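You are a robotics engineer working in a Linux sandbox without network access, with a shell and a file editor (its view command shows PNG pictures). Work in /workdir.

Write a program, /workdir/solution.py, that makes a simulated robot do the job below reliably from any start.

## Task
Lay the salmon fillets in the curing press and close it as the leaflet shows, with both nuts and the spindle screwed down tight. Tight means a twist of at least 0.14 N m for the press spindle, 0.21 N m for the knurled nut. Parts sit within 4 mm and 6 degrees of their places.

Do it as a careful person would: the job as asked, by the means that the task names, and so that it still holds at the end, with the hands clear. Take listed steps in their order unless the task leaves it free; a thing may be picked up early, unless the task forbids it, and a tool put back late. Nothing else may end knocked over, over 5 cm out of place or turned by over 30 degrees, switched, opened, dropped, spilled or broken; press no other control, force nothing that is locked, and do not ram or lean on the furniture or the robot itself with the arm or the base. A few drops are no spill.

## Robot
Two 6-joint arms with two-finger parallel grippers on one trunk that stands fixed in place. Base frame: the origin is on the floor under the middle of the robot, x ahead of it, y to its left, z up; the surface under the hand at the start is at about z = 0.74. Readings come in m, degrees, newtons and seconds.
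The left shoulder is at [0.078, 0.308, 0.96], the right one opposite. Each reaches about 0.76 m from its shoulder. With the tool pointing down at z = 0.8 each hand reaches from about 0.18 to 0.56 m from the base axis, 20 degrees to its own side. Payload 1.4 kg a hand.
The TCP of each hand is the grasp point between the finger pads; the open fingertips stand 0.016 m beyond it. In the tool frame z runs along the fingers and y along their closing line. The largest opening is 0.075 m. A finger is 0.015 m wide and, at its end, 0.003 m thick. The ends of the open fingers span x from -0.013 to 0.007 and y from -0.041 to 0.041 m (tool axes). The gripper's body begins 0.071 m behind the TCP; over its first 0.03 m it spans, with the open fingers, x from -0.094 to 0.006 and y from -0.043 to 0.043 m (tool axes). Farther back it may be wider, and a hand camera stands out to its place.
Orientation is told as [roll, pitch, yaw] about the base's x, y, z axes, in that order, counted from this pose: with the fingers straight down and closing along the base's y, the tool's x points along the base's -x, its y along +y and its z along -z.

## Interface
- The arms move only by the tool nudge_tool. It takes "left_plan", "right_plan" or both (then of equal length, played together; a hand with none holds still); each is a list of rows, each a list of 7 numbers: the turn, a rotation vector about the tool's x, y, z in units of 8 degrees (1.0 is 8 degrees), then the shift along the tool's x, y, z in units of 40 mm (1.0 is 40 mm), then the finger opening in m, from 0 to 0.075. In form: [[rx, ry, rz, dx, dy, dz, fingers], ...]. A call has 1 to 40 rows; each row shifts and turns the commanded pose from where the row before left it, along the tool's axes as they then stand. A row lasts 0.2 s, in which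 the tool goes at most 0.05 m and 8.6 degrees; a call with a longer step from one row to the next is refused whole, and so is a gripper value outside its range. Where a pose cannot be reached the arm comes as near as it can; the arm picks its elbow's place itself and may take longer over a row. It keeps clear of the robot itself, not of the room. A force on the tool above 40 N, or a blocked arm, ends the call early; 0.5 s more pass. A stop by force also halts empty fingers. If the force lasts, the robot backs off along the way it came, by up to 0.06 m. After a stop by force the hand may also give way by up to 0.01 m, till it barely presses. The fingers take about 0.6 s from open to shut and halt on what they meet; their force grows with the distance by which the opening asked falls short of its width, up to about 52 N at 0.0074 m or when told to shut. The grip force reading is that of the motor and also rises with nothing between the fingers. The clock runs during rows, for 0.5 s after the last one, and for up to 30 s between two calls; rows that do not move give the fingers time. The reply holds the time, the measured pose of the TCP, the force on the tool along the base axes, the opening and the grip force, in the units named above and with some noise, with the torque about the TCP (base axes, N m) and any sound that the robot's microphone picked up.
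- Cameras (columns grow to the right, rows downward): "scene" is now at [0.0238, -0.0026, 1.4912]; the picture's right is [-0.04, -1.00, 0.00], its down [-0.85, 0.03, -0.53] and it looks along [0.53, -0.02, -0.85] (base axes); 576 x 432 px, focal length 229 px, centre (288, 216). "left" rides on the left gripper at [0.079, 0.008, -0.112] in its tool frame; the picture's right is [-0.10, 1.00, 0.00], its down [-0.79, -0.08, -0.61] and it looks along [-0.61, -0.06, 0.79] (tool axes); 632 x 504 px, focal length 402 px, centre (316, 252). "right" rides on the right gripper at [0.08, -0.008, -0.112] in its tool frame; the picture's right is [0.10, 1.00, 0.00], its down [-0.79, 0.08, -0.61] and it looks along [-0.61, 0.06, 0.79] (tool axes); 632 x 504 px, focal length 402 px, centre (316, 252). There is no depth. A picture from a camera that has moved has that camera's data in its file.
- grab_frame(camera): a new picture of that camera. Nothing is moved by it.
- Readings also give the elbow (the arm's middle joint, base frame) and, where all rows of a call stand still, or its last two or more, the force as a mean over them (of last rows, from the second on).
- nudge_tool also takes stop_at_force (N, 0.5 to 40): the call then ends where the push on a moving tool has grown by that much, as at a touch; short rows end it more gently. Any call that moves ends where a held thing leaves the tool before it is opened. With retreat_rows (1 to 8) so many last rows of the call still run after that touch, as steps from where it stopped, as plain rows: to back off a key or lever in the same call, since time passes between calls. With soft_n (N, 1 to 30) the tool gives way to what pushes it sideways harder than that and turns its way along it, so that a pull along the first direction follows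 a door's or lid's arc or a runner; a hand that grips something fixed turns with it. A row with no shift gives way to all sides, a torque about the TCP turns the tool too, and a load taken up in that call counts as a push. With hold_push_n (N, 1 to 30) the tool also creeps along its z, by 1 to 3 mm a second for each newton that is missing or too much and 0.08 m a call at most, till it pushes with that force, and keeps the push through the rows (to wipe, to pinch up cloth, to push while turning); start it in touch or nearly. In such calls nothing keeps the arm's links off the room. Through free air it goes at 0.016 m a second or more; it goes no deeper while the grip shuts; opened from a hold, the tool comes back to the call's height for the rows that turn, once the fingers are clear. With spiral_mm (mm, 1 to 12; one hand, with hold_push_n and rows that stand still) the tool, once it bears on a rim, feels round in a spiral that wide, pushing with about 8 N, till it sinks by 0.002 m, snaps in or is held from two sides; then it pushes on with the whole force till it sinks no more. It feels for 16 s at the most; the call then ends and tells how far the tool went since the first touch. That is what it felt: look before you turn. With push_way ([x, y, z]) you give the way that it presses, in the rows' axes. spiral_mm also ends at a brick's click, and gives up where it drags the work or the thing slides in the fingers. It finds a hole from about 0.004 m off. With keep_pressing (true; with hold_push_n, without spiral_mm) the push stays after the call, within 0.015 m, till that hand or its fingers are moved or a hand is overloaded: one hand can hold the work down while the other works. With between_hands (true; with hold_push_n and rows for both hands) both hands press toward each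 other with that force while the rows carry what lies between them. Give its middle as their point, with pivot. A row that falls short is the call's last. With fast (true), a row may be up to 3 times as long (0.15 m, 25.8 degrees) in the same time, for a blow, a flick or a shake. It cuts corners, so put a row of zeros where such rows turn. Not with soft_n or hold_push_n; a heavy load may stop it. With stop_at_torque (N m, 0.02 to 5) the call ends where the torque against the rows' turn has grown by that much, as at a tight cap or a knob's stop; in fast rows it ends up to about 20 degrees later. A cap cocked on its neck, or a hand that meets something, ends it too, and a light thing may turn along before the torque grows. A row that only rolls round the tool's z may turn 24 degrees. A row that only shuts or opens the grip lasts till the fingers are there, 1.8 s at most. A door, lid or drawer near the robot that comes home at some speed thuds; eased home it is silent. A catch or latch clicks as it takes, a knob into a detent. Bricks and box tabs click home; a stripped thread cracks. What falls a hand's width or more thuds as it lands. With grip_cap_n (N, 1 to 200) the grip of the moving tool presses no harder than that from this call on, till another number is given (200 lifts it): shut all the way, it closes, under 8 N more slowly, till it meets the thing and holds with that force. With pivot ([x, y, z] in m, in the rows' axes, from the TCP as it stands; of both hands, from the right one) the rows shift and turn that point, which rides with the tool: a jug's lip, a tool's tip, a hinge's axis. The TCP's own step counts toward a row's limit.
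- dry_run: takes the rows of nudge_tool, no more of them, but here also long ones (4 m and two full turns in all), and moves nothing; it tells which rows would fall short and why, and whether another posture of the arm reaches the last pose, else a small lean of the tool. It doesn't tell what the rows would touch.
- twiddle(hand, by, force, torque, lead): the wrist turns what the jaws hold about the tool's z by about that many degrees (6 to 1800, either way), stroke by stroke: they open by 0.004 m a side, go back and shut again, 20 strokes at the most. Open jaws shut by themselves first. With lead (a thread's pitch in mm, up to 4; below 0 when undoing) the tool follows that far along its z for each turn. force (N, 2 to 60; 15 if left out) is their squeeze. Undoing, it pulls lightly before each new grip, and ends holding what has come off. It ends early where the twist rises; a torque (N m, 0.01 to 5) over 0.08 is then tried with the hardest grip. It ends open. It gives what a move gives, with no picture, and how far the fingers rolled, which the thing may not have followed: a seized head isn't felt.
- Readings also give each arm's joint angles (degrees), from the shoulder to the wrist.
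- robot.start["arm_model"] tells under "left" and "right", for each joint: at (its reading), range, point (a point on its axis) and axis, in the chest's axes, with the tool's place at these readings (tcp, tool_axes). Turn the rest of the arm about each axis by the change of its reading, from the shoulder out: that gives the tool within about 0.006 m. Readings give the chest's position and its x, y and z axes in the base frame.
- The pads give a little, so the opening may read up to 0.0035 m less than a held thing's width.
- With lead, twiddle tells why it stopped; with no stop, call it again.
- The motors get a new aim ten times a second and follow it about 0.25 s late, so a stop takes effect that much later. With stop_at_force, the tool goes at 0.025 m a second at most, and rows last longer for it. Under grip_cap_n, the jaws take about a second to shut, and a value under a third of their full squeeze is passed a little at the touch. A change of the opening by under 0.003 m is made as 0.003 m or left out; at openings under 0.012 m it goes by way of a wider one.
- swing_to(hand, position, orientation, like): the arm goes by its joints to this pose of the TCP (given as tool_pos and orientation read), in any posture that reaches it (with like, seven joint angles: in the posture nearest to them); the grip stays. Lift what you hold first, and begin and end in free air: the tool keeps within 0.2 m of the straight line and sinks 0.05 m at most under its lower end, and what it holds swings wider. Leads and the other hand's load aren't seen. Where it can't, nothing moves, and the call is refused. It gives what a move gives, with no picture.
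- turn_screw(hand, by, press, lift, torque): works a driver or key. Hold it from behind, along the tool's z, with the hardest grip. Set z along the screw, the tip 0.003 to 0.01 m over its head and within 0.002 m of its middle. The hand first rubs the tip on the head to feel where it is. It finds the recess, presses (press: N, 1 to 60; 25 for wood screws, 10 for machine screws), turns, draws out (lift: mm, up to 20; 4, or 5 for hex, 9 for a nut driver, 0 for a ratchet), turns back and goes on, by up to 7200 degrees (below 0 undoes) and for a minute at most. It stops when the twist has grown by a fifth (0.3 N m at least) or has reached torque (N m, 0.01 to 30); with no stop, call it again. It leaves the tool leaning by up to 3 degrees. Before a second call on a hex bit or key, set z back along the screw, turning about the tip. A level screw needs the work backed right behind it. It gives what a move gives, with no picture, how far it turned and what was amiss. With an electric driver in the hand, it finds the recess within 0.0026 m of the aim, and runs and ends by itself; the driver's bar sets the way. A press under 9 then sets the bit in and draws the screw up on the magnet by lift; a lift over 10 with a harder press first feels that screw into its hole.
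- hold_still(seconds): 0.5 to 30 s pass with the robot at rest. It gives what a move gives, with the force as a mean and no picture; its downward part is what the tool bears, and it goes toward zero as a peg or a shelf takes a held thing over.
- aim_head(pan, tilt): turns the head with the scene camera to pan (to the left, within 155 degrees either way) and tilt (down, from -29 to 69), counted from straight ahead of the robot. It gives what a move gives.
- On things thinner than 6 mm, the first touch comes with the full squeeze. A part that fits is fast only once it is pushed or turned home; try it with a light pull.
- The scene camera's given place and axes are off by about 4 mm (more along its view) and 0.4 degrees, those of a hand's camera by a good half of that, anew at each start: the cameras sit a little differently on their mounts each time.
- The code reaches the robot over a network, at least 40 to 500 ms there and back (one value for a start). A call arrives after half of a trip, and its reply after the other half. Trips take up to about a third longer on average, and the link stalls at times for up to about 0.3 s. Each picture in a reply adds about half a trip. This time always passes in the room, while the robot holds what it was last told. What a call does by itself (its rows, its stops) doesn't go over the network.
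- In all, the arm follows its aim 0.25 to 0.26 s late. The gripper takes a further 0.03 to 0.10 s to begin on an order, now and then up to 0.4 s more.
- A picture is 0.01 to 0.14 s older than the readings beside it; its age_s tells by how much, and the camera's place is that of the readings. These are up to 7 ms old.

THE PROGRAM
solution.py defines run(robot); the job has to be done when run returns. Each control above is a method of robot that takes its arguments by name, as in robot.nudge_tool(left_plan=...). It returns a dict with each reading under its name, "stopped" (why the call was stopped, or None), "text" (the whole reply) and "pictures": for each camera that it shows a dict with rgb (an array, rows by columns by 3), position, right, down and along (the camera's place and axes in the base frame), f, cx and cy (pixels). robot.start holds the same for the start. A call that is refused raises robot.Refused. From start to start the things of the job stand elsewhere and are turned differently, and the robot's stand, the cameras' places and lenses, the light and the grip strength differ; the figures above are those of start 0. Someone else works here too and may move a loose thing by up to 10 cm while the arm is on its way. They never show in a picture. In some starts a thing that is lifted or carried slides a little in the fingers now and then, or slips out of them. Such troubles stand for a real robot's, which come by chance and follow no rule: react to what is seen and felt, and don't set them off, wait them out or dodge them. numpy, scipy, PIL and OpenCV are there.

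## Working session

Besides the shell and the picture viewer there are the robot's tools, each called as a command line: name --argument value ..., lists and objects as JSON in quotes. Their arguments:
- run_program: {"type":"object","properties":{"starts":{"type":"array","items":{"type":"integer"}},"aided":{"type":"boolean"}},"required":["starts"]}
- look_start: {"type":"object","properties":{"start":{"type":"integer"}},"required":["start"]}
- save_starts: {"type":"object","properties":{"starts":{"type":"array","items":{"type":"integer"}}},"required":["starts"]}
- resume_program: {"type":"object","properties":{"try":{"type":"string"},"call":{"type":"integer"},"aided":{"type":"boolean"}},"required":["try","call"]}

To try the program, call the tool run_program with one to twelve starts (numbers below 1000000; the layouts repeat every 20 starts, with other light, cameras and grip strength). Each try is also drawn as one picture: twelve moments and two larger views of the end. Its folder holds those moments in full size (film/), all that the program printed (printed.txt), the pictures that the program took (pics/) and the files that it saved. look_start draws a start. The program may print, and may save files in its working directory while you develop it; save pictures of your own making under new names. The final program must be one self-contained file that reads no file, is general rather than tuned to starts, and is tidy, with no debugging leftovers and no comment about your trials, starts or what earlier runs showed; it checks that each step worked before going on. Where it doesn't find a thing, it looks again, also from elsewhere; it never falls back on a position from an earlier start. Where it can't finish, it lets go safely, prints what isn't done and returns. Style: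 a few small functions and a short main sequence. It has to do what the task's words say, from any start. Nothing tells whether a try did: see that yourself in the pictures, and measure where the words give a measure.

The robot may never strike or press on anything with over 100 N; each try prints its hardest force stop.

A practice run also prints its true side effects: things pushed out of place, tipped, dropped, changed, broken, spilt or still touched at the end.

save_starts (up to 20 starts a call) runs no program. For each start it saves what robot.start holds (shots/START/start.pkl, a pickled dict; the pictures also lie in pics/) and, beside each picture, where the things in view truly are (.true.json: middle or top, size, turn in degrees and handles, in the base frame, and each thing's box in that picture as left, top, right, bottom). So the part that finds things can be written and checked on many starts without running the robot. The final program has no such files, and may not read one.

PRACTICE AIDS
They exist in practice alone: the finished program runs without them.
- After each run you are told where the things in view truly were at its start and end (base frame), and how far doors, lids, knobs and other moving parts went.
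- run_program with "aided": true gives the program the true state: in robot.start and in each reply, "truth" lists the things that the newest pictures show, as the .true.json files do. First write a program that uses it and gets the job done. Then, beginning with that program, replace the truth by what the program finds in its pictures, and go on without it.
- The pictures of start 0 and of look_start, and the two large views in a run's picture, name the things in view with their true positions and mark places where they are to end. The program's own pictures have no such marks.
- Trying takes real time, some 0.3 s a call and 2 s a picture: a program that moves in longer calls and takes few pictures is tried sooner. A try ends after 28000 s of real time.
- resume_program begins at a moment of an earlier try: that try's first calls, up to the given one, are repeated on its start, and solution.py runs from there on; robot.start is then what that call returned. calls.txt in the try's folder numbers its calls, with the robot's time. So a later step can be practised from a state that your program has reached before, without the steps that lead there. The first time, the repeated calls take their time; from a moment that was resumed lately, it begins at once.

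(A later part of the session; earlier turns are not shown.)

```bash
cd /workdir && cat src/a_geom.py src/b_see.py
```

```text
"""Packs the curing press as its leaflet shows and screws it down.

Every part has a small solid model. Its outline is fitted in the pictures, and one Kalman filter keeps the
parts' poses together with the arms' own errors. Grips and paths are chosen by reach and clearance.
Poses are 4x4 matrices in the base frame, lengths are metres (mm in the tables) and angles degrees.
"""
import collections
import contextlib
import copy
import functools
import itertools

import cv2
import numpy as np
from numpy.linalg import inv, norm, solve
from scipy.spatial.transform import Rotation

TABLE = .74
UP = np.array([0, 0, 1.])
DOWNWARD = np.diag([-1., 1., -1., 1.])


class Trouble(Exception):
    """A step did not work."""


# ---------------------------------------------------------------- poses

def frame(R=np.eye(3), p=(0, 0, 0)):
    T = np.eye(4)
    T[:3, :3], T[:3, 3] = R, p
    return T


def shift(x=0., y=0., z=0.):
    return frame(p=(x, y, z))


def spin(axis, degrees):
    T = np.eye(4)
    i, j = {'x': (1, 2), 'y': (2, 0), 'z': (0, 1)}[axis]
    T[i, i] = T[j, j] = np.cos(np.radians(degrees))
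    T[j, i] = np.sin(np.radians(degrees))
    T[i, j] = -T[j, i]
    return T


def twist(x):
    """The pose for a shift x[:3] and a rotation vector x[3:] in radians."""
    return frame(cv2.Rodrigues(np.array(x[3:], float))[0], x[:3])


def untwist(T):
    return np.r_[T[:3, 3], Rotation.from_matrix(T[:3, :3]).as_rotvec()]


def adjoint(T):
    R = T[:3, :3]
    return np.block([[R, np.cross(T[:3, 3], R.T).T], [0 * R, R]])


def apply(T, points):
    return np.asarray(points) @ T[:3, :3].T + T[:3, 3]


def heading(v):
    return np.degrees(np.arctan2(v[1], v[0]))


def wrap(degrees, period=360):
    return (degrees + period / 2) % period - period / 2


def lean(T):
    return np.degrees(np.arccos(np.clip(T[2, 2], -1, 1)))


def level(T, z):
    """T set flat at the height z."""
    return shift(T[0, 3], T[1, 3], z) @ spin('z', heading(T[:3, 0]))


def between(A, B, steps):
    """Even steps from A, left out, to B."""
    x = untwist(inv(A) @ B)
    return [A @ twist(x * i / steps) for i in range(1, steps + 1)]


def hand_pose(p, azimuth, tilt, roll=0.):
    """The tool at p, leaning from straight down by tilt toward the azimuth, and rolled about itself."""
    return shift(*p) @ spin('z', azimuth) @ spin('y', -tilt) @ spin('z', roll) @ DOWNWARD


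def spread(mm, degrees):
    """Standard deviations of a pose."""
    return np.r_[np.ones(3) * mm / 1000, np.radians(np.ones(3) * degrees)]


# ---------------------------------------------------------------- models of the parts

def slab(a, b, z0, z1, marks, r=0., x=0., y=0.):
    """An a by b prism with corners rounded by r. Its marks: s solid, t top rim, b bottom rim, v sides,
    h rim of a hole, o only the outline shows, r all edges are rounded by r, k six lobes."""
    return np.array([x, y, a / 2, b / 2, r, z0, z1]) / 1000, marks


def drum(d, z0, z1, marks, x=0., y=0.):
    return slab(d, d, z0, z1, marks, d / 2, x, y)


def contour(x, y, a, b, r):
    arc = np.linspace(0, np.pi / 2, 8 if r else 1)
    corners = np.array([[1, 1], [-1, 1], [-1, -1], [1, -1]]) * [a - r, b - r] + [x, y]
    points = np.vstack([c + r * np.c_[np.cos(arc + k * np.pi / 2), np.sin(arc + k * np.pi / 2)]
                        for k, c in enumerate(corners)])
    return points[norm(points - np.roll(points, 1, 0), axis=1) > 1e-6]


def edges_of(size, marks):
    """Rows of point, direction, the two faces' normals, whether it shows only as an outline, and its radius."""
    x, y, a, b, r, z0, z1 = size
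    radius = r if 'r' in marks else 0.
    ring = contour(x, y, a - radius, b - radius, r - radius)
    if 'k' in marks:
        ring *= 1 + .07 * np.cos(6 * np.arctan2(ring[:, 1:], ring[:, :1]))
    z0, z1 = z0 + radius, z1 - radius
    sides = np.roll(ring, -1, 0) - ring
    normals = np.c_[sides[:, 1], -sides[:, 0], 0 * sides[:, 0]] / norm(sides, axis=1)[:, None]
    lines = []
    for p, side, n, before in zip(ring, sides, normals, np.roll(normals, 1, 0)):
        if 't' in marks or 'h' in marks:
            lines.append((np.r_[p, z1], np.r_[side, 0], UP, UP if 'h' in marks else n, 'o' in marks))
        if 'b' in marks:
            lines.append((np.r_[p, z0], np.r_[side, 0], -UP, n, 'o' in marks))
        if 'v' in marks:
            lines.append((np.r_[p, z0], UP * (z1 - z0), before, n, r > 0))
    return [np.r_[p + d * (i + .5) / count, d / norm(d), n1, n2, smooth, radius]
            for p, d, n1, n2, smooth in lines for count in [max(1, round(norm(d) / .002))] for i in range(count)]


def faces_of(size):
    """The planes that bound a solid, with a sphere round it."""
    x, y, a, b, r, z0, z1 = size
    angles = np.arange(0, 2 * np.pi, np.pi / (10 if r else 2))
    n = np.c_[np.cos(angles), np.sin(angles), 0 * angles]
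    offsets = n[:, :2] @ [x, y] + abs(n[:, :2]) @ [a - r, b - r] + r
    return (np.vstack([n, UP, -UP]), np.r_[offsets, z1, -z0],
            np.array([x, y, (z0 + z1) / 2]), norm([a, b, (z1 - z0) / 2]))


def skin_of(size, step):
    """Points on a solid's top, bottom and sides."""
    x, y, a, b, r, z0, z1 = size
    axes = [np.linspace(lo, hi, 2 + int((hi - lo) / step)) for lo, hi in ((-a, a), (-b, b), (z0, z1))]
    points = np.array(list(itertools.product(*axes)))
    points = points[(abs(points[:, 0]) == a) | (abs(points[:, 1]) == b) | np.isin(points[:, 2], (z0, z1))]
    core = np.clip(points[:, :2], [r - a, r - b], [a - r, b - r])
    out = points[:, :2] - core
    points[:, :2] = core + out * np.minimum(1, r / (norm(out, axis=1, keepdims=True) + 1e-9)) + [x, y]
    return points


class Kind:
    """A sort of part: its colour, its model and how rough that is (mm), the turn after which it looks the
    same (0 if round), and the ways in which it can lie on the table."""

    def __init__(self, name, colour, pieces, period=180, rough=.15, rests=(np.eye(4),)):
        self.name, self.colour, self.period, self.rough, self.rests = name, colour, period, rough, rests
        self.body, self.pieces = pieces[0][0], pieces
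        self.height, self.bears = max(size[6] for size, _ in pieces), self.body[2] > .04
        self.edges = np.array([row for piece in pieces for row in edges_of(*piece)])
        self.solids = np.array([size for size, marks in pieces if 's' in marks])
        self.faces = [faces_of(size) for size in self.solids]
        self.radius = max(norm(centre) + r for _, _, centre, r in self.faces)
        self.skin = np.vstack([skin_of(size, max(.01, self.radius / 15)) for size in self.solids])
        self.box = (self.skin.max(0) + self.skin.min(0)) / 2, np.ptp(self.skin, axis=0) / 2

    def stances(self):
        """The poses in which it may lie at a spot."""
        step = np.clip(.7 / self.radius, 4, 15)
        return [spin('z', turn) @ rest for rest in self.rests
                for turn in np.arange(0, 360 if lean(rest) else self.period or 1, step)
                if self is not LEAFLET or abs(wrap(turn)) < 15]

    def distance(self, points):
        """Signed distance of points in the part's frame from the part."""
        x, y, a, b, r, z0, z1 = self.solids.T[:, :, None]
        dx, dy = abs(points[:, 0] - x) - a + r, abs(points[:, 1] - y) - b + r
        flat = np.hypot(np.maximum(dx, 0), np.maximum(dy, 0)) + np.minimum(np.maximum(dx, dy), 0) - r
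        dz = np.maximum(points[:, 2] - z1, z0 - points[:, 2])
        return (np.hypot(np.maximum(flat, 0), np.maximum(dz, 0)) + np.minimum(np.maximum(flat, dz), 0)).min(0)

    def hides(self, eye, points):
        """Which points the part hides from the eye, all in the part's frame."""
        hidden = np.zeros(len(points), bool)
        length = norm(points - eye, axis=1)
        rays = (points - eye) / length[:, None]
        for normals, offsets, centre, radius in self.faces:
            k = np.flatnonzero(norm(centre - eye) ** 2 - (rays @ (centre - eye)) ** 2 < radius ** 2)
            slope = rays[k] @ normals.T + 1e-12
            t = (offsets - .0003 - normals @ eye) / slope
            enter, leave = np.where(slope < 0, t, 0).max(1), np.where(slope > 0, t, 9).min(1)
            hidden[k] |= enter < np.minimum(leave, length[k] - .0005)
        return hidden


ENDS = (-1, 1)
STUD_X = 118
BASE = Kind('press base', 'wood', [
    slab(280, 150, 3.6, 24, 'stbvr', 2.4),
    *(drum(17.9, 24, 128.2, 'stbv', s * STUD_X) for s in ENDS),
    *(drum(7.7, 128.2, 163, 'sv', s * STUD_X) for s in ENDS),
    *(drum(7.3, 24, 28, 'sbv', s * x, y) for s in ENDS for x, y in ((97.4, 0), (60, 64.5), (60, -64.5)))])
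DISH = Kind('curing dish', 'blue', [
    slab(183.8, 117.4, .3, 35.8, 'tbv', 10.5), slab(179, 112.6, 0, 35.8, 'h', 9), slab(184, 118, 0, 4, 's', 11),
    *(slab(174, 2.4, 0, 35.7, 's', y=s * 57.5) for s in ENDS),
    *(slab(2.4, 108, 0, 35.7, 's', x=s * 90.7) for s in ENDS)], rough=.4)
RACK = Kind('drain rack', 'white', [
    slab(172.2, 106.3, 0, 8.3, 'st'), *(slab(5, 79.4, 0, 8.3, 'h', x=16 * i) for i in range(-4, 5)),
    *(slab(3, 32, 8.3, 58, 'stv', x=s * 84) for s in ENDS)])
SACHET = Kind('juniper sachet', 'linen', [slab(70, 22.3, -.3, 18.3, 'stbvor', 7.8)], rough=.4)
FILLET = Kind('salmon fillet', 'salmon', [slab(93, 47.7, -.2, 26.6, 'stbvor', 2.7)], rough=.6)
LEMON = Kind('lemon slice', 'yellow', [drum(41.7, .3, 9.7, 'stbv')], 0, .25)
CUCUMBER = Kind('cucumber slice', 'green', [drum(40.9, .3, 9.8, 'stbv')], 0, .25)
PLATE = Kind('press plate', 'white', [slab(156, 103.8, .6, 7.4, 'stbv'), drum(27, 7.4, 25.9, 'stbv')])
CAP = Kind('thrust cap', 'steel', [drum(37.3, .2, 14.1, 'stbv')], 0)
BEAM = Kind('press beam', 'wood', [
    slab(272, 38.1, .4, 20, 'stbv'), drum(12.5, 0, 20, 'h'), *(drum(9, 0, 20, 'h', s * STUD_X) for s in ENDS)])
COLLAR = Kind('collar', 'red', [drum(27.7, 1, 8.9, 'stbv'), drum(8.8, 0, 8.9, 'h')], 0, .25)
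NUT = Kind('knurled nut', 'brass', [drum(29.6, 5.1, 16.1, 'stbv'), drum(8.1, 0, 16.1, 'h'), drum(16, 0, 5, 's')], 0)
LYING = shift(-.06, 0, .0058) @ spin('y', 74)
SPINDLE = Kind('press spindle', 'black', [
    drum(45, 60.2, 74, 'stbvok'), drum(21.3, 50.3, 60.2, 'sbvo'), drum(11, 0, 50.3, 'sbvo')], 60, .4, (LYING, np.eye(4)))
BLOCK = Kind('spindle block', 'wood', [slab(60, 60, 0, 33.8, 'stbv'), drum(13.3, 0, 33.8, 'h')], 90, .3)
BOARD = Kind('cutting board', 'blue salmon yellow green', [slab(260, 125, 0, 8, 'st', 3)], rough=1.2)
LEAFLET = Kind('leaflet', 'white', [slab(297, 420, -4, 0, 'st', x=148.5)], 360, 6, (shift(z=.004) @ spin('y', -60),))


# ---------------------------------------------------------------- what is believed, and how surely

class Belief:
    """The joint covariance of everything that is estimated. Each node corrects itself by a slice of the state."""

    def __init__(self):
        self.nodes, self.cov = [], np.zeros((0, 0))

    def add(self, node, sigma):
        node.at = np.arange(len(sigma)) + len(self.cov)
        self.cov = np.pad(self.cov, (0, len(sigma)))
        self.nodes.append(node)
        self.loosen(node.at, sigma)

    def loosen(self, at, sigma, keep=0.):
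        """Keeps only a share of what is known about these states."""
        self.cov[at] *= keep
        self.cov[:, at] *= keep
        self.cov[at, at] += (1 - keep ** 2) * np.square(sigma)

    def reset(self, node, sigma, axes=np.eye(3)):
        """Forgets what was known of a pose; its doubt is now sigma along these axes."""
        self.loosen(node.at, np.zeros(6))
        A = adjoint(frame(axes))
        self.cov[np.ix_(node.at, node.at)] = A @ np.diag(sigma ** 2) @ A.T

    def widen(self, node, sigma):
        self.cov[node.at, node.at] += sigma ** 2

    def fuse(self, H, info, evidence):
        gain = self.cov @ H.T @ inv(np.eye(6) + info @ H @ self.cov @ H.T)
        step = gain @ evidence
        for node in self.nodes:
            node.correct(step[node.at])
        self.cov -= gain @ info @ H @ self.cov
        self.cov = (self.cov + self.cov.T) / 2


class Thing:
    """A part. Its place counts from its carrier: the hand that holds it, or the base once it is in the press."""

    def __init__(self, kind, place=shift(z=-1)):
        self.kind, self.place, self.carrier = kind, place, None

    @property
    def held(self):
        return isinstance(self.carrier, Chain)

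    @property
    def pose(self):
        return self.carrier.pose @ self.place if self.carrier else self.place

    def sensitivity(self):
        return adjoint(self.pose)

    def correct(self, step):
        self.place = self.place @ twist(step)


class Head:
    """The scene camera."""
    SIGMA = spread((4, 4, 7), .4)

    def __init__(self, belief):
        self.name, self.error, self.told, self.white = 'scene', np.zeros(6), np.eye(4), None
        belief.add(self, self.SIGMA)

    @property
    def camera(self):
        return self.told @ twist(self.error)

    def take_place(self, told):
        self.told = told

    def sensitivity(self):
        return adjoint(self.camera)

    def correct(self, step):
        self.error += step


# ---------------------------------------------------------------- pictures

# The share of an outline that lies on edges, the error of its pose, and what the picture tells of that error.
Fit = collections.namedtuple('Fit', 'share error info evidence')


class Sight:
    """What the camera of an arm or of the head has in view."""

    def __init__(self, picture, owner):
        self.owner, self.f, self.centre = owner, picture['f'], np.array([picture['cx'], picture['cy']]) - .5
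        self.free = np.pad(np.ones(np.array(picture['rgb'].shape[:2]) - 6, np.uint8), 3)

    def pixels(self, points):
        """Where points in the camera's frame show."""
        return points[..., :2] / np.maximum(points[..., 2:], .01) * self.f + self.centre

    def project(self, points):
        """Where points of the room show."""
        return self.pixels(apply(inv(self.owner.camera), points))

    def sample(self, image, pixels):
        x, y = (np.clip(np.round(pixels[..., i]).astype(int), 0, image.shape[1 - i] - 1) for i in (0, 1))
        return image[y, x]

    def cover(self, points):
        """Masks a convex body, given in the camera's frame."""
        hull = cv2.convexHull(np.round(self.pixels(points)).astype(np.int32))
        cv2.fillConvexPoly(self.free, hull, 0)
        cv2.polylines(self.free, [hull], True, 0, 6)

    def visible(self, points, things):
        """Which points of the room are in plain view."""
        camera = self.owner.camera
        local = apply(inv(camera), points)
        k = np.flatnonzero((local[:, 2] > .03) & (self.sample(self.free, self.pixels(local)) > 0))
        for thing in things:
            if len(k):
                back = inv(thing.pose)
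                k = k[~thing.kind.hides(apply(back, camera[:3, 3]), apply(back, points[k]))]
        return k

    def outline(self, thing, things):
        """The thing's edge points in view and their directions, in its own frame."""
        pose, rows = thing.pose, thing.kind.edges
        C = inv(self.owner.camera) @ pose
        points, along, n1, n2 = (rows[:, i:i + 3] for i in (0, 3, 6, 9))
        rays = inv(C)[:3, 3] - points
        first, second = (rays * n1).sum(1) > 0, (rays * n2).sum(1) > 0
        out = np.where((first == second)[:, None], n1 + n2, np.cross(along, rays))
        out *= (np.sign((out * (n1 + n2)).sum(1)) / (norm(out, axis=1) + 1e-9))[:, None]
        points = points + out * rows[:, 13:]
        k = np.flatnonzero(np.where(rows[:, 12] > 0, first != second, first | second))
        cells = np.round(self.pixels(apply(C, points[k])) / 2.5).astype(int) @ [1, 9999]
        k = k[np.unique(cells, return_index=True)[1]]
        if thing.kind is SPINDLE:
            k = k[~thing.kind.hides(inv(C)[:3, 3], (points + .0025 * out - rays)[k])]
        k = k[self.visible(apply(pose, points[k]), [t for t in things if t is not thing or not rows[0, 12]])]
        return points[k], along[k]

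    def trace(self, points, along, C):
        """Pixels, normals, and how the edges move along their normals as the thing shifts and turns."""
        local = apply(C, points)
        pixels = self.pixels(local)
        tangent = self.pixels(local + 1e-4 * along @ C[:3, :3].T) - pixels
        n = tangent[:, ::-1] * [1, -1] / (norm(tangent, axis=1, keepdims=True) + 1e-9)
        g = self.f / local[:, 2:] * np.c_[n, -(n * local[:, :2]).sum(1) / local[:, 2]] @ C[:3, :3]
        return pixels, n, np.c_[g, np.cross(points, g)]

    def promise(self, thing, things):
        """What a picture from here would tell of the thing's pose."""
        points, along = self.outline(thing, things)
        J = self.trace(points, along, inv(self.owner.camera) @ thing.pose)[2]
        return J.T @ J * self.trust(thing, len(points))

    def trust(self, thing, count):
        """The weight of an outline point. Neighbours err alike, so many of them tell no more than a dozen."""
        blur = thing.kind.rough / 1000 * self.f / norm(thing.pose[:3, 3] - self.owner.camera[:3, 3])
        return 12 / max(count, 40) / (.1 + blur ** 2)


class View(Sight):
    """A picture."""

    def __init__(self, picture, owner):
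        super().__init__(picture, owner)
        self.rgb, self.tints = picture['rgb'], None
        U, _, V = np.linalg.svd(np.c_[picture['right'], picture['down'], picture['along']])
        owner.take_place(frame(U @ V, picture['position']))
        smooth = cv2.GaussianBlur(self.rgb.astype(np.float32) + 25, (0, 0), .8)
        grey = smooth.mean(2, keepdims=True)
        self.image = grey + 2 * (smooth - grey)
        gx, gy = (cv2.Sobel(self.image, cv2.CV_32F, *o, scale=.125) / grey for o in ((1, 0), (0, 1)))
        xx, xy, yy = (gx * gx).mean(2), (gx * gy).mean(2), (gy * gy).mean(2)
        size = np.sqrt(xx + yy) + 1e-6
        self.grain = np.dstack([xx - yy, 2 * xy]) / (size * (size + .03))[..., None]

    def blank(self, image, things):
        """The image with the hand and these things wiped out."""
        image = image * self.free
        for thing in things:
            local = apply(inv(self.owner.camera) @ thing.pose, skin_of(thing.kind.body, .02))
            if (local[:, 2] > .03).any():
                cv2.fillConvexPoly(image, cv2.convexHull(self.pixels(local[local[:, 2] > .03]).round().astype(np.int32)), 0)
        return image

    def edges(self, pixels, n, reach):
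        """The offset along n to the likeliest edge, and its contrast."""
        d = np.arange(-reach - 1, reach + 1.01, .5)
        line = pixels[:, None] + n[:, None] * d[:, None]
        profile = sum(cv2.remap(self.image, (line + o * n[:, None, ::-1] * [1, -1]).astype(np.float32), None,
                                cv2.INTER_LINEAR, borderMode=cv2.BORDER_REPLICATE) for o in (-1, 0, 1))
        slope = np.sqrt(((profile[:, 2:] - profile[:, :-2]) ** 2).mean(2))
        peak = (slope[:, 1:-1] >= slope[:, 2:]) & (slope[:, 1:-1] > slope[:, :-2])
        contrast = peak * slope[:, 1:-1] / profile[:, 2:-2].mean(2)
        i, j = np.arange(len(n)), (np.sqrt(contrast) * np.exp(-(d[2:-2] / reach) ** 2)).argmax(1)
        a, b, c = slope[i, j], slope[i, j + 1], slope[i, j + 2]
        offset = d[j + 2] + .25 * (a - c) / np.minimum(a - 2 * b + c, -1e-9) * peak[i, j]
        return offset, contrast[i, j] * self.sample(self.free, pixels)

    def slide(self, points, along, C, cov, reach):
        """Tries likely poses and shifts in the picture; gives the pixels where the outline lies best on edges."""
        grain = cv2.GaussianBlur(self.grain * self.free[..., None], (0, 0), .8 + reach / 40)
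        grain = np.pad(grain, ((reach, reach), (reach, reach), (0, 0)))
        middle = self.pixels(apply(C, points)).mean(0)
        far = np.hypot(*np.ogrid[-reach:reach + 1, -reach:reach + 1]) / reach
        draws = np.random.default_rng(0).multivariate_normal(np.zeros(6), cov, min(reach, 40), check_valid='ignore')
        best = (-np.inf, None)
        for error in [np.zeros(6), *draws]:
            pixels, n, _ = self.trace(points, along, C @ twist(error))
            pixels += middle - pixels.mean(0)
            k = np.flatnonzero(self.sample(self.free, pixels))[::1 + len(n) // 150]
            score = np.zeros(far.shape)
            for (x, y), (a, b) in zip(np.round(pixels[k]).astype(int), n[k]):
                score += grain[y:y + 2 * reach + 1, x:x + 2 * reach + 1] @ np.float32([a * a - b * b, 2 * a * b])
            score = score / (len(k) + 1) - .06 * far ** 2
            if score.max() > best[0]:
                best = score.max(), pixels + np.unravel_index(score.argmax(), score.shape)[::-1] - reach
        return best[1]

    def refine(self, points, along, C, prior, error, reaches):
        """Draws the outline onto the nearest edges."""
        for reach in reaches:
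            pixels, n, J = self.trace(points, along, C @ twist(error))
            offset, contrast = self.edges(pixels, n, reach)
            weight = np.minimum(contrast / .06, 1) ** 2 / (1 + (offset / (.4 * reach)) ** 2) ** 2
            info = J.T @ (J * weight[:, None])
            evidence = J.T @ (weight * offset) + info @ error
            error = solve(info + prior, evidence)
        return Fit(np.mean(np.minimum(contrast / .03, 1) ** 2 * (abs(offset) < 1.2)), error, info, evidence)

    def fit(self, points, along, C, cov):
        """Fits an outline whose pose C is off by cov, from where it is and from where it slides to."""
        prior, error = inv(cov), np.zeros(6)
        J = self.trace(points, along, C)[2]
        doubt = np.sqrt(((J @ cov) * J).sum(1).max())
        reaches = (8, 8, 6, 5, 4, 3, 3, 2, 2)[0 if doubt > 8 else 3 if doubt > 3 else 5:]
        fits = [self.refine(points, along, C, prior, error, reaches)]
        if doubt > 1.2 and fits[0].share < .93:
            goal = self.slide(points, along, C, cov, int(min(3 * doubt + 2, 90)))
            for _ in range(3):
                pixels, n, J = self.trace(points, along, C @ twist(error))
                error = error + solve(J.T @ J + prior, J.T @ ((goal - pixels) * n).sum(1) - prior @ error)
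            fits.append(self.refine(points, along, C, prior, error, reaches))
        return max(fits, key=lambda fit: fit.share - .003 * fit.error @ prior @ fit.error)
```

```bash
cd /workdir && cat src/c_arm.py src/d_world.py src/e_move.py
```

```text
# ---------------------------------------------------------------- the arms

JOINT_RANGE = np.array([[-148, -88, 2, -88, 2, -118.], [173, 118, 175, 88, 178, 118.]])
MOUNTS = {'left': twist([.08, .0089, -.1116, -.4961, -.5473, 1.6017]),
          'right': twist([.0798, -.0078, -.1115, -.5331, -.4835, 1.4154])}
OPEN = .075
FINGER_Z = np.array([16, 12, 6, 0, -8, -20, -32, -44, -56, -71.])
FINGER_THICK = np.array([2.75, 3.5, 4.5, 5.6, 6.9, 11.2, 16.3, 21.2, 25.8, 30])
FINGER_BACK = np.array([-3, -7.6, -13.4, -18.5, -25.5, -36.3, -47.5, -58, -72, -92])
HAND = [skin_of(size, 1) for size, _ in (slab(104, 100, -240, -62, '', x=-44), slab(95, 36, -130, -95, '', x=47))]


def finger(width, side):
    """The four corners of each section of a finger, in the tool's frame."""
    inner = .15 + np.maximum(0, -FINGER_Z) * .065
    corners = ((6.8, FINGER_THICK), (6.8, inner), (FINGER_BACK, inner), (FINGER_BACK, .7 * inner + .3 * FINGER_THICK))
    return np.stack([np.c_[x + 0 * y, side * (y + 500 * width), FINGER_Z] for x, y in corners], 1) / 1000


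class Chain:
    """An arm's kinematics, with the errors between what its motors read and where its hand is:
    joint offsets, sag under its weight, a shift and turn of the whole arm, and a rest that fades as it moves."""
    REST = spread(.7, .17)
    SIGMA = np.r_[np.radians([.7, .7, .7, 3, 3, 3]), np.radians([.1, .15, .7, 1]), spread(9, .6), REST]

    def __init__(self, name, belief):
        belief.add(self, self.SIGMA)
        self.belief, self.name, self.side, self.white = belief, name, 1 if name == 'left' else -1, None
        self.error, self.mount = np.zeros(len(self.SIGMA)), MOUNTS[name]
        self.shoulder = np.array([.06, .3 * self.side, .96])
        self.q, self.width = np.zeros(6), OPEN

    def links(self, q):
        s = self.side
        steps = (shift(*self.shoulder) @ spin('z', -s * q[0]), shift(.02) @ spin('y', q[1]),
                 shift(z=.264) @ spin('y', q[2] - 90), shift(.245, 0, .06) @ spin('y', q[3] - 90),
                 shift(z=-.074) @ spin('x', s * (q[4] - 90)), spin('z', s * q[5]), shift(-.044, 0, -.1663) @ DOWNWARD)
        return np.array(list(itertools.accumulate(steps, np.matmul)))

    def axes(self, links):
        """Each joint's motion as a twist about the origin, in columns."""
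        a = links[range(6), :3, [2, 1, 1, 1, 0, 2]] * np.array([-1, 1, 1, 1, 1, 1])[:, None]
        a[[0, 4, 5]] *= self.side
        return np.c_[np.cross(links[:6, :3, 3], a), a].T

    def solve(self, T):
        """The joint angles that read as T, and the reach to spare."""
        wrist = apply(T, [-.044, 0, -.1663]) - self.shoulder
        azimuth = heading(wrist)
        M = spin('z', -azimuth) @ T @ DOWNWARD
        pitch, yaw, roll = np.arctan2(M[0, 2], M[2, 2]), -np.arcsin(M[1, 2]), np.arctan2(M[1, 0], M[1, 1])
        out, up = norm(wrist[:2]) - .02 + .074 * np.sin(pitch), wrist[2] + .074 * np.cos(pitch)
        upper, fore, span = .264, np.hypot(.245, .06), np.hypot(out, up)
        bend = np.arccos(np.clip((span ** 2 - upper ** 2 - fore ** 2) / (2 * upper * fore), -1, 1))
        q1 = np.arctan2(out, up) - np.arctan2(fore * np.sin(bend), upper + fore * np.cos(bend))
        q2 = bend + np.arctan2(.06, .245)
        q = np.degrees([0, q1, q2, pitch + np.pi - q1 - q2, np.pi / 2 + self.side * yaw, self.side * roll])
        q[0] = -self.side * azimuth
        return q, upper + fore - span

    def weight(self, q):
        """The torque of the arm's weight on the shoulder, elbow and first two wrist joints."""
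        links = self.links(q)
        p = links[:, :3, 3]
        centres = np.array([(p[1] + p[2]) / 2, (p[2] + p[3]) / 2, (p[3] + p[4]) / 2, p[4] * .55 + p[6] * .45])
        forces = np.outer([1.3, 1, .45, 1.1], -9.8 * UP)
        loads = np.cumsum(np.c_[forces, np.cross(centres, forces)][::-1], 0)[::-1]
        return (self.axes(links)[:, 1:5].T * loads).sum(1)

    def slack(self, q):
        return np.degrees(self.error[:6] + np.r_[0, self.error[6:10] * self.weight(q), 0])

    def stance(self):
        return shift(*self.shoulder) @ twist(self.error[10:16]) @ shift(*-self.shoulder)

    def true_pose(self, q):
        return self.stance() @ self.links(q + self.slack(q))[6] @ twist(self.error[16:])

    def joints(self, T):
        """The readings at which the tool truly is at T, or None if it cannot get there."""
        q, spare = self.solve(inv(self.stance()) @ T @ twist(-self.error[16:]))
        if spare < .002:
            return None
        q = q - self.slack(q - np.degrees(self.error[:6]))
        return q if q[2] > 22 and (q > JOINT_RANGE[0] + 2).all() and (q < JOINT_RANGE[1] - 2).all() else None

    @property
    def tool(self):
        return self.true_pose(self.q)

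    pose = tool

    @property
    def camera(self):
        return self.tool @ self.mount

    def take_place(self, told):
        self.q = self.solve(told @ inv(MOUNTS[self.name]))[0]

    def sensitivity(self):
        axes = self.axes(self.links(self.q + self.slack(self.q)))
        return np.c_[axes, axes[:, 1:5] * self.weight(self.q), adjoint(shift(*self.shoulder)), adjoint(self.tool)]

    def correct(self, step):
        self.error += step

    def mask_hand(self, view):
        bodies = [np.vstack(pair) for side in ENDS for f in [finger(self.width, side)] for pair in zip(f, f[1:])]
        if view.owner is self:
            half = max(.046, self.width / 2 + .03)
            bodies.append([(.006, side * half, z) for side in ENDS for z in (-.0615, -.13)])
        else:
            bodies += HAND
        for body in bodies:
            points = apply(inv(view.owner.camera) @ self.tool, body)
            if points[:, 2].min() > .015:
                view.cover(points)

    def find_mount(self, view):
        """Where the camera truly sits, from the open fingers in its picture."""
        lines = [line for side in ENDS for f in [finger(OPEN, side)] for line in (f[:-1, 0], f[1:-2, 2], f[0, :2])]
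        points = np.array([a + (b - a) * t for line in lines for a, b in zip(line, line[1:]) for t in np.arange(.06, 1, .125)])
        along = np.repeat([(b - a) / norm(b - a) for line in lines for a, b in zip(line, line[1:])], 8, 0)
        C = inv(MOUNTS[self.name])
        k = view.pixels(apply(C, points))[:, 1] < 365
        A = adjoint(MOUNTS[self.name])
        fit = view.fit(points[k], along[k], C, A @ np.diag(spread(2.2, .1) ** 2) @ A.T)
        self.mount = inv(C @ twist(fit.error))
        return fit.share


# ---------------------------------------------------------------- finding and following the parts

# Mean and spread of log(R/G), log(B/G) and log(G), counted from the table's grey.
COLOURS = {
    'table': ((0, -.01, -.1), (.03, .05, .3)), 'wood': ((.19, -.34, 0), (.05, .09, .35)),
    'blue': ((-.27, .6, -.5), (.15, .25, .5)), 'white': ((.015, -.07, .38), (.04, .05, .16)),
    'salmon': ((.7, -.78, -.35), (.2, .22, .4)), 'yellow': ((.1, -.8, .25), (.06, .25, .22)),
    'green': ((-.14, -.63, .2), (.09, .2, .45)), 'linen': ((.06, -.16, .15), (.04, .05, .17)),
    'red': ((.95, -.1, -.8), (.3, .2, .5)), 'black': ((0, -.05, -1.4), (.1, .12, .45)),
    'brass': ((.3, -1.05, -.35), (.12, .3, .45)), 'steel': ((.05, -.11, -.35), (.04, .07, .3))}
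SLOPES = np.array([(s * np.cos(a), s * np.sin(a)) for s in np.arange(0, .45, .03) for a in np.arange(24) * np.pi / 12])


class World:
    """The parts as far as they are known, and a grid of places on the table."""

    def __init__(self):
        self.belief, self.things, self.rim = Belief(), [], None
        self.grid = np.array([(x, y, TABLE) for x in np.arange(.2, .92, .004) for y in np.arange(-.7, .7, .004)])

    def of(self, kind):
        return [thing for thing in self.things if thing.kind is kind]

    def add(self, kind):
        thing = Thing(kind)
        self.belief.add(thing, np.ones(6))
        return thing

    def forget(self, thing):
        self.things = [other for other in self.things if other is not thing]

    def find_table(self, view):
        """Cuts the grid down to the table's top."""
        grey = view.sample(self.tint(view, 'table'), view.project(self.grid)) > .5
        grey = cv2.erode(grey.reshape(len(np.unique(self.grid[:, 0])), -1).astype(np.uint8), np.ones((3, 3)))
        _, labels, stats, _ = cv2.connectedComponentsWithStats(grey)
        large = 1 + np.flatnonzero(stats[1:, cv2.CC_STAT_AREA] > .1 * stats[1:, cv2.CC_STAT_AREA].max())
        box = cv2.boxPoints(cv2.minAreaRect(cv2.findNonZero(np.isin(labels, large).astype(np.uint8))))
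        self.grid = self.grid[cv2.fillConvexPoly(0 * grey, box.round().astype(np.int32), 1).ravel() > 0]
        self.rim = cv2.convexHull(np.float32(self.grid[:, :2]))

    def ground(self, points, without=None):
        """The height of whatever lies topmost at these places."""
        z = np.full(len(points), TABLE)
        for thing in self.things:
            if thing is not without and not thing.held and thing.kind.bears and lean(thing.pose) < 5:
                local = apply(inv(thing.pose), points)
                for x, y, a, b, _, _, top in thing.kind.solids[thing.kind.solids[:, 2:4].min(1) > .015]:
                    inside = (abs(local[:, 0] - x) < a) & (abs(local[:, 1] - y) < b)
                    z[inside] = np.maximum(z[inside], thing.pose[2, 3] + top)
        return z

    def rested(self, thing, T):
        """The pose that the thing takes when it is let down at T, and whether the ground there is uneven."""
        if lean(T) > 45 or thing.kind.radius > .08:
            return T, False
        foot = apply(level(T, 0), skin_of(thing.kind.body * [1, 1, 1, 1, 1, 0, 0], .003))
        ground = self.ground(foot, thing)
        heights = (ground - SLOPES @ (foot - T[:3, 3])[:, :2].T).max(1)
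        best = np.argmin(heights + .002 * norm(SLOPES, axis=1))
        tipped = twist([0, 0, 0, SLOPES[best, 1], -SLOPES[best, 0], 0])
        return shift(T[0, 3], T[1, 3], heights[best]) @ tipped @ spin('z', heading(T[:3, 0])), np.ptp(ground) > .003

    def lay(self, thing, T, mm, degrees):
        """Takes the thing to be lying at about T."""
        pose, uneven = self.rested(thing, T)
        z, tilt = (1.5, 6) if uneven else (1, 2) if lean(T) > 45 else (.5 if pose[2, 3] > TABLE + .002 else .2, .25)
        self.hand_over(thing, None, pose, spread((mm, mm, z), (tilt, tilt, degrees)))
        if thing.kind is SPINDLE:
            self.belief.cov[thing.at[5], thing.at[5]] = .1

    def hand_over(self, thing, carrier, pose, sigma):
        """The thing is now at this pose, give or take sigma along the room's axes, and moves with the carrier."""
        thing.place, thing.carrier = inv(carrier.pose) @ pose if carrier else pose, carrier
        self.belief.reset(thing, sigma, pose[:3, :3].T)

    def attach(self, thing, arm, site):
        """The thing is now between the fingers, which draw the site to their middle and square it up."""
        held = inv(arm.tool) @ thing.pose @ site
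        turn = np.cross(held[:3, 1], [0, 1, 0])
        held = shift(held[0, 3], 0, held[2, 3]) @ twist([0, 0, 0, *turn]) @ frame(held[:3, :3])
        self.hand_over(thing, arm, arm.tool @ held @ inv(site), spread(.5, .6))
        self.unsettle(thing, 1 + 15 * norm(turn), 1.5)

    def unrest(self, thing, mm, degrees):
        """The covariance of a slide and turn: about the pads if the thing is held, else on its ground."""
        if thing.held:
            A = adjoint(inv(thing.place) @ shift(z=.008))
            sigma = spread((mm, mm / 4, mm), (degrees / 4, degrees, degrees / 4))
        else:
            A, tip = adjoint(frame(thing.pose[:3, :3].T)), .4 * (thing.kind in SITES and thing.pose[2, 3] > TABLE + .002)
            sigma = spread((mm, mm, mm * tip), np.array([tip, tip, 1]) * degrees / max(1, thing.kind.radius / .06))
        return A @ np.diag(sigma ** 2) @ A.T

    def unsettle(self, thing, mm, degrees):
        self.belief.cov[np.ix_(thing.at, thing.at)] += self.unrest(thing, mm, degrees)

    def coupling(self, observer, thing):
        """How the thing's pose, counted from a camera's bearer or from another thing, depends on the state."""
        H = np.zeros((6, len(self.belief.cov)))
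        A = adjoint(inv(thing.pose))
        H[:, thing.at] = np.eye(6)
        H[:, observer.at] -= A @ observer.sensitivity()
        if thing.carrier:
            H[:, thing.carrier.at] += A @ thing.carrier.sensitivity()
        return H

    def tint(self, view, colour):
        """Each pixel's likelihood of having that colour."""
        if view.tints is None:
            shade = np.log(cv2.GaussianBlur(view.rgb, (0, 0), .5).astype(np.float32) + 8)
            shade = shade @ np.float32([[1, 0, 0], [-1, -1, 1], [0, 1, 0]])
            bare = self.grid[::23][(abs(self.grid[::23, :2] - [.56, 0]) < [.24, .45]).all(1)]
            bare = bare[view.visible(bare, self.things)]
            if view.owner.white is None or len(bare) > 250:
                view.owner.white = np.median(view.sample(shade, view.project(bare)), 0)
            odds = {name: (1 + (((shade - view.owner.white - np.float32(mean)) / np.float32(sd)) ** 2).sum(2) / 6) ** -5
                    for name, (mean, sd) in COLOURS.items()}
            total = sum(odds.values()) + .003
            view.tints = {name: p / total for name, p in odds.items()}
        return sum(view.tints[name] for name in colour.split())

    def match(self, view, thing, outline, doubt=0):
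        """Fits the thing's outline in the view. Gives how well it fits and the update called for."""
        H, C = self.coupling(view.owner, thing), inv(view.owner.camera) @ thing.pose
        fit = view.fit(*outline, C, H @ self.belief.cov @ H.T + np.diag(spread(.1, .05) ** 2) + doubt)
        floor = np.diag((thing.kind.rough / 1500 / np.repeat([1, thing.kind.radius], 3)) ** 2)
        weight = inv(np.eye(6) / view.trust(thing, len(outline[0])) + fit.info @ floor)
        return fit.share, (H, weight @ fit.info, weight @ fit.evidence)

    def measure(self, view, thing, least=.55):
        """Updates the belief from the thing's outline. Gives how well that fits, or None if it is hidden.
        The thing is taken to have slid only where that fits clearly better."""
        outline = view.outline(thing, self.things)
        count, slid = len(outline[0]), (0, 0)
        if count < 10:
            return None
        share, update = self.match(view, thing, outline)
        slides = [(3, 6)] + [(7, 18)] * (thing.held or thing.kind is BASE) + [(25, 40)] * bool(thing.kind is BASE and share < .45)
        for slide in slides * (count > 40):
            needed = max(share + .05 + 1 / count ** .5, .62)
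            if needed < .95 and (other := self.match(view, thing, outline, self.unrest(thing, *slide)))[0] > needed:
                (share, update), slid = other, slide
        if share > least:
            self.unsettle(thing, *slid)
            self.belief.fuse(*update)
        return share

    def review(self, view):
        """Measures the things in view, the plainest first. Gives how well each fits."""
        counts = {thing: len(view.outline(thing, self.things)[0]) / thing.kind.rough ** .5 for thing in self.things}
        shares = {thing: self.measure(view, thing) for thing in sorted(counts, key=counts.get)[::-1] if counts[thing]}
        return {thing: share for thing, share in shares.items() if share is not None}

    def places(self, view, thing, near):
        """Poses at which the picture has the thing's colour and not round it, best first."""
        kind = thing.kind
        grid = self.grid if near is None else self.grid[norm(self.grid[:, :2] - near[:2], axis=1) < .14]
        grid = np.c_[grid[:, :2], self.ground(grid, thing)][::1 + 2 * (kind.radius > .08)]
        tint = view.blank(self.tint(view, kind.colour), [
            t for t in self.things if t is not thing and (t.kind.colour in kind.colour or t.kind is LEAFLET)])
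        x, y, a, b, r, z0, z1 = kind.body
        z, gap = (z0 + z1) / 2, .005 + .4 * (z1 - z0)
        inner = np.random.default_rng(0).permutation(skin_of((x, y, .9 * a, .9 * b, .9 * r, z, z), a / 4))[:80]
        ring = skin_of((x, y, a + gap, b + gap, r + gap, z, z), a / 3)
        ring = np.unique(ring[kind.distance(ring) > .9 * gap], axis=0)
        found, stances = [], kind.stances()
        for T in stances:
            def seen(spots, points):
                return view.sample(tint, view.project(spots[:, None] + apply(T, points))).mean(1)
            spots = grid[seen(grid, inner[:6]) > .15]
            score = seen(spots, inner) - seen(spots, ring)
            for _ in range(1 + 6 // len(stances)):
                if score.max(initial=0) > .12:
                    spot = spots[score.argmax()]
                    found.append((score.max(), shift(*spot) @ T))
                    score[norm(spots - spot, axis=1) < .012] = 0
        found.sort(key=lambda item: -item[0])
        return [item for item in found if item[0] > .5 * found[0][0]][:26 if kind is SPINDLE else 7]

    def find(self, view, thing, near=None):
        """Searches the picture for the thing, anywhere or near a place."""
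        before, trials = (thing.place, self.belief.cov.copy()), []
        least = .4 if isinstance(view.owner, Head) else .68
        for score, T in self.places(view, thing, near):
            self.lay(thing, T, 4, 5)
            outline = view.outline(thing, self.things)
            share, update = self.match(view, thing, outline) if len(outline[0]) >= 10 else (0, None)
            if share > least and score + 1.5 * share > 1.2:
                trials.append(((score + 1.5 * share - 1) * len(outline[0]) ** .5, T, update))
        if not trials:
            thing.place, self.belief.cov = before
            return False
        _, T, update = max(trials, key=lambda trial: trial[0])
        self.lay(thing, T, 30, 10)
        self.belief.fuse(*update)
        self.unsettle(thing, 700 * norm(T[:3, 3] - view.owner.camera[:3, 3]) / view.f, 2)
        self.things += [thing] * (thing not in self.things)
        return True


# ---------------------------------------------------------------- moving the arms

class Arm(Chain):
    """An arm that goes to true poses. Its joints stick, so the aim leads each joint by its play,
    and by what the joint was last seen to trail."""
    PLAY = np.array([.07, .28, .1, .6, .5, .5])
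    TRAIL = np.array([.4, .5, .5, 2.5, 2.5, 1.5])
    LARGE = np.array([1, 1, 1, 0, 0, 0])

    def __init__(self, robot, name, belief):
        super().__init__(name, belief)
        self.robot, self.opening, self.load, self.grip, self.other, self.ahead = robot, OPEN, None, None, None, []
        self.home = hand_pose((.22, .48 * self.side, 1.03), 48 * self.side, 10)
        self.sample = robot.start['pictures'][name]
        self.read(robot.start)
        self.aim, self.way, self.trail, self.touching = self.q, np.zeros(6), np.zeros(6), False

    @property
    def holding(self):
        return self.width > .4 * self.grip.width

    def read(self, reply):
        R = Rotation.from_euler('xyz', reply[f'{self.name}_orientation'], degrees=True).as_matrix()
        self.q = self.solve(frame(R, reply[f'{self.name}_tool_pos']) @ DOWNWARD)[0]
        self.width = reply[f'{self.name}_width']
        self.force, self.torque = (np.array(reply[f'{self.name}_{key}']) for key in ('force', 'wrist_torque'))

    def rows(self, aims):
        poses = [self.links(q)[6] for q in (self.aim, *aims)]
        for A, B in zip(poses, poses[1:]):
            x = untwist(inv(A) @ B)
            steps = [A, *between(A, B, 1 + int(max(norm(x[:3]) / .048, np.degrees(norm(x[3:])) / 8.4)))]
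            for x in (untwist(inv(a) @ b) for a, b in zip(steps, steps[1:])):
                yield np.r_[np.degrees(x[3:]) / 8, x[:3] / .04, self.opening].tolist()

    def send(self, aims, **options):
        """Plays joint aims as rows. Gives why they were stopped, if they were."""
        before, rows = self.q, list(self.rows(aims))
        for first in range(0, len(rows), 40):
            reply = self.robot.nudge_tool(**{f'{self.name}_plan': rows[first:first + 40]}, **options)
            if stopped := reply['stopped'] or 'short by' in reply['text'] and 'a row fell short':
                break
        self.read(reply)
        self.aim = self.q if stopped else aims[-1]
        keep = np.exp(-norm(self.q - before) / 40)
        self.error[16:] *= keep
        self.belief.loosen(self.at[16:], self.REST, keep)
        return stopped

    def paced(self, path, step, degrees):
        """Joint aims from here along a path, a step or so many degrees apart."""
        fine, cost = [self.q], [0]
        for goal in path:
            for q in np.linspace(fine[-1], goal, 2 + int(abs(goal - fine[-1]).max() / 3))[1:]:
                x = untwist(inv(self.links(fine[-1])[6]) @ self.links(q)[6])
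                cost.append(cost[-1] + max(norm(x[:3]) / step, np.degrees(norm(x[3:])) / degrees, 1e-6))
                fine.append(q)
        marks = np.linspace(0, cost[-1], int(cost[-1]) + 2)
        points = np.transpose([np.interp(marks, cost, column) for column in np.transpose(fine)])
        aims, changes = [], np.diff(points, axis=0)
        for change, q in zip([changes[0], *changes], points):
            self.way = np.where(abs(change) > .02, np.sign(change), self.way)
            aims.append(q + self.PLAY * self.way + self.trail)
        return aims

    def follow(self, path, step, touch=False, rest=3, degrees=7, **options):
        """Goes along a path of joint angles and comes to rest, in free air or in touch with something,
        which bends the arm. Gives whether it came to the path's end."""
        aims = self.paced(path, step, degrees)
        stopped = self.send(aims + aims[-1:] * rest, **options)
        if touch or self.touching:
            self.belief.cov[self.at[16:], self.at[16:]] += (1.5 * self.REST) ** 2
        elif rest and not stopped:
            self.trail = np.clip(self.aim - self.q - self.PLAY * self.way, -self.TRAIL, self.TRAIL)
        self.touching = touch
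        if stopped and not any(word in stopped for word in ('short', 'torque')):
            raise Trouble(f'the {self.name} arm was stopped: {stopped}')
        return not stopped

    def travel(self, legs, opening):
        """Follows the legs of a route; the fingers take their new opening once the first is done."""
        for path, step in legs:
            if path and not self.follow(path, step, rest=3 * (path[-1] is legs[-1][0][-1])):
                raise Trouble(f'the {self.name} arm did not get through')
            self.opening = opening

    def line(self, *goals):
        """The joint angles along straight lines through these poses."""
        path = [self.joints(T) for A, B in zip((self.tool, *goals), goals) for x in [untwist(inv(A) @ B)]
                for T in between(A, B, 1 + int(max(norm(x[:3]) / .01, norm(x[3:]) / .1)))]
        if path[-1] is None:
            raise Trouble(f'the {self.name} arm cannot reach that far')
        return [q for q in path if q is not None]

    def glide(self, goal, step=.01, touch=False):
        self.follow(self.line(goal), step, touch)

    def slope(self, points):
        """How points of the hand move with the joints (m per degree), in rows of three."""
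        axes = np.radians(self.sensitivity()[:, :6].T)
        return np.vstack([(axes[:, :3] + np.cross(axes[:, 3:], p)).T for p in apply(self.tool, points)])

    def creep(self, point, moves, touch=False):
        """Shifts a point of the hand through small offsets with the large joints alone, which stick least."""
        steps = np.linalg.pinv(self.slope([point]) * self.LARGE, 1e-3)
        self.follow([self.q + steps @ move for move in moves], .003, touch)

    def miss(self, goal, points):
        """How far points of the hand are from where they are with the tool at the goal; height counts half."""
        return (apply(goal, points) - apply(self.tool, points)) * [1, 1, .5]

    def trim(self, goal, points, within):
        """Works the miss off by small steps, with the wrist only while the hand's bearing is wrong."""
        for tries in range(8):
            miss, J = self.miss(goal, points), self.slope(points) * np.tile([1, 1, .5], len(points))[:, None]
            large, whole = (solve(K.T @ K + 1e-8 * np.eye(6), K.T @ miss.ravel()) for K in (J * self.LARGE, J))
            left = norm(miss - (J @ large).reshape(-1, 3), axis=1).max()
            if left > within * (1 + .4 * tries) and tries < 4:
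                self.follow(self.line(goal) if abs(whole).max() > 2 else [self.q + whole], .01)
            elif norm((J @ large).reshape(-1, 3).mean(0)) > within * (.7 + .08 * tries):
                self.follow([self.q + large], .01)
            else:
                return

    def jaws(self, opening, **options):
        self.opening = float(min(opening, OPEN))
        self.send([self.aim] * 2, **options)

    def let_go(self, opening):
        """Takes the aim back to where the arm is, so that it does not spring, and opens."""
        self.trail = np.zeros(6)
        self.send([self.q] * 2)
        self.jaws(opening)

    def view(self):
        view = View(self.robot.grab_frame(camera=self.name)['pictures'][self.name], self)
        self.mask_hand(view)
        self.other.mask_hand(view)
        return view
```

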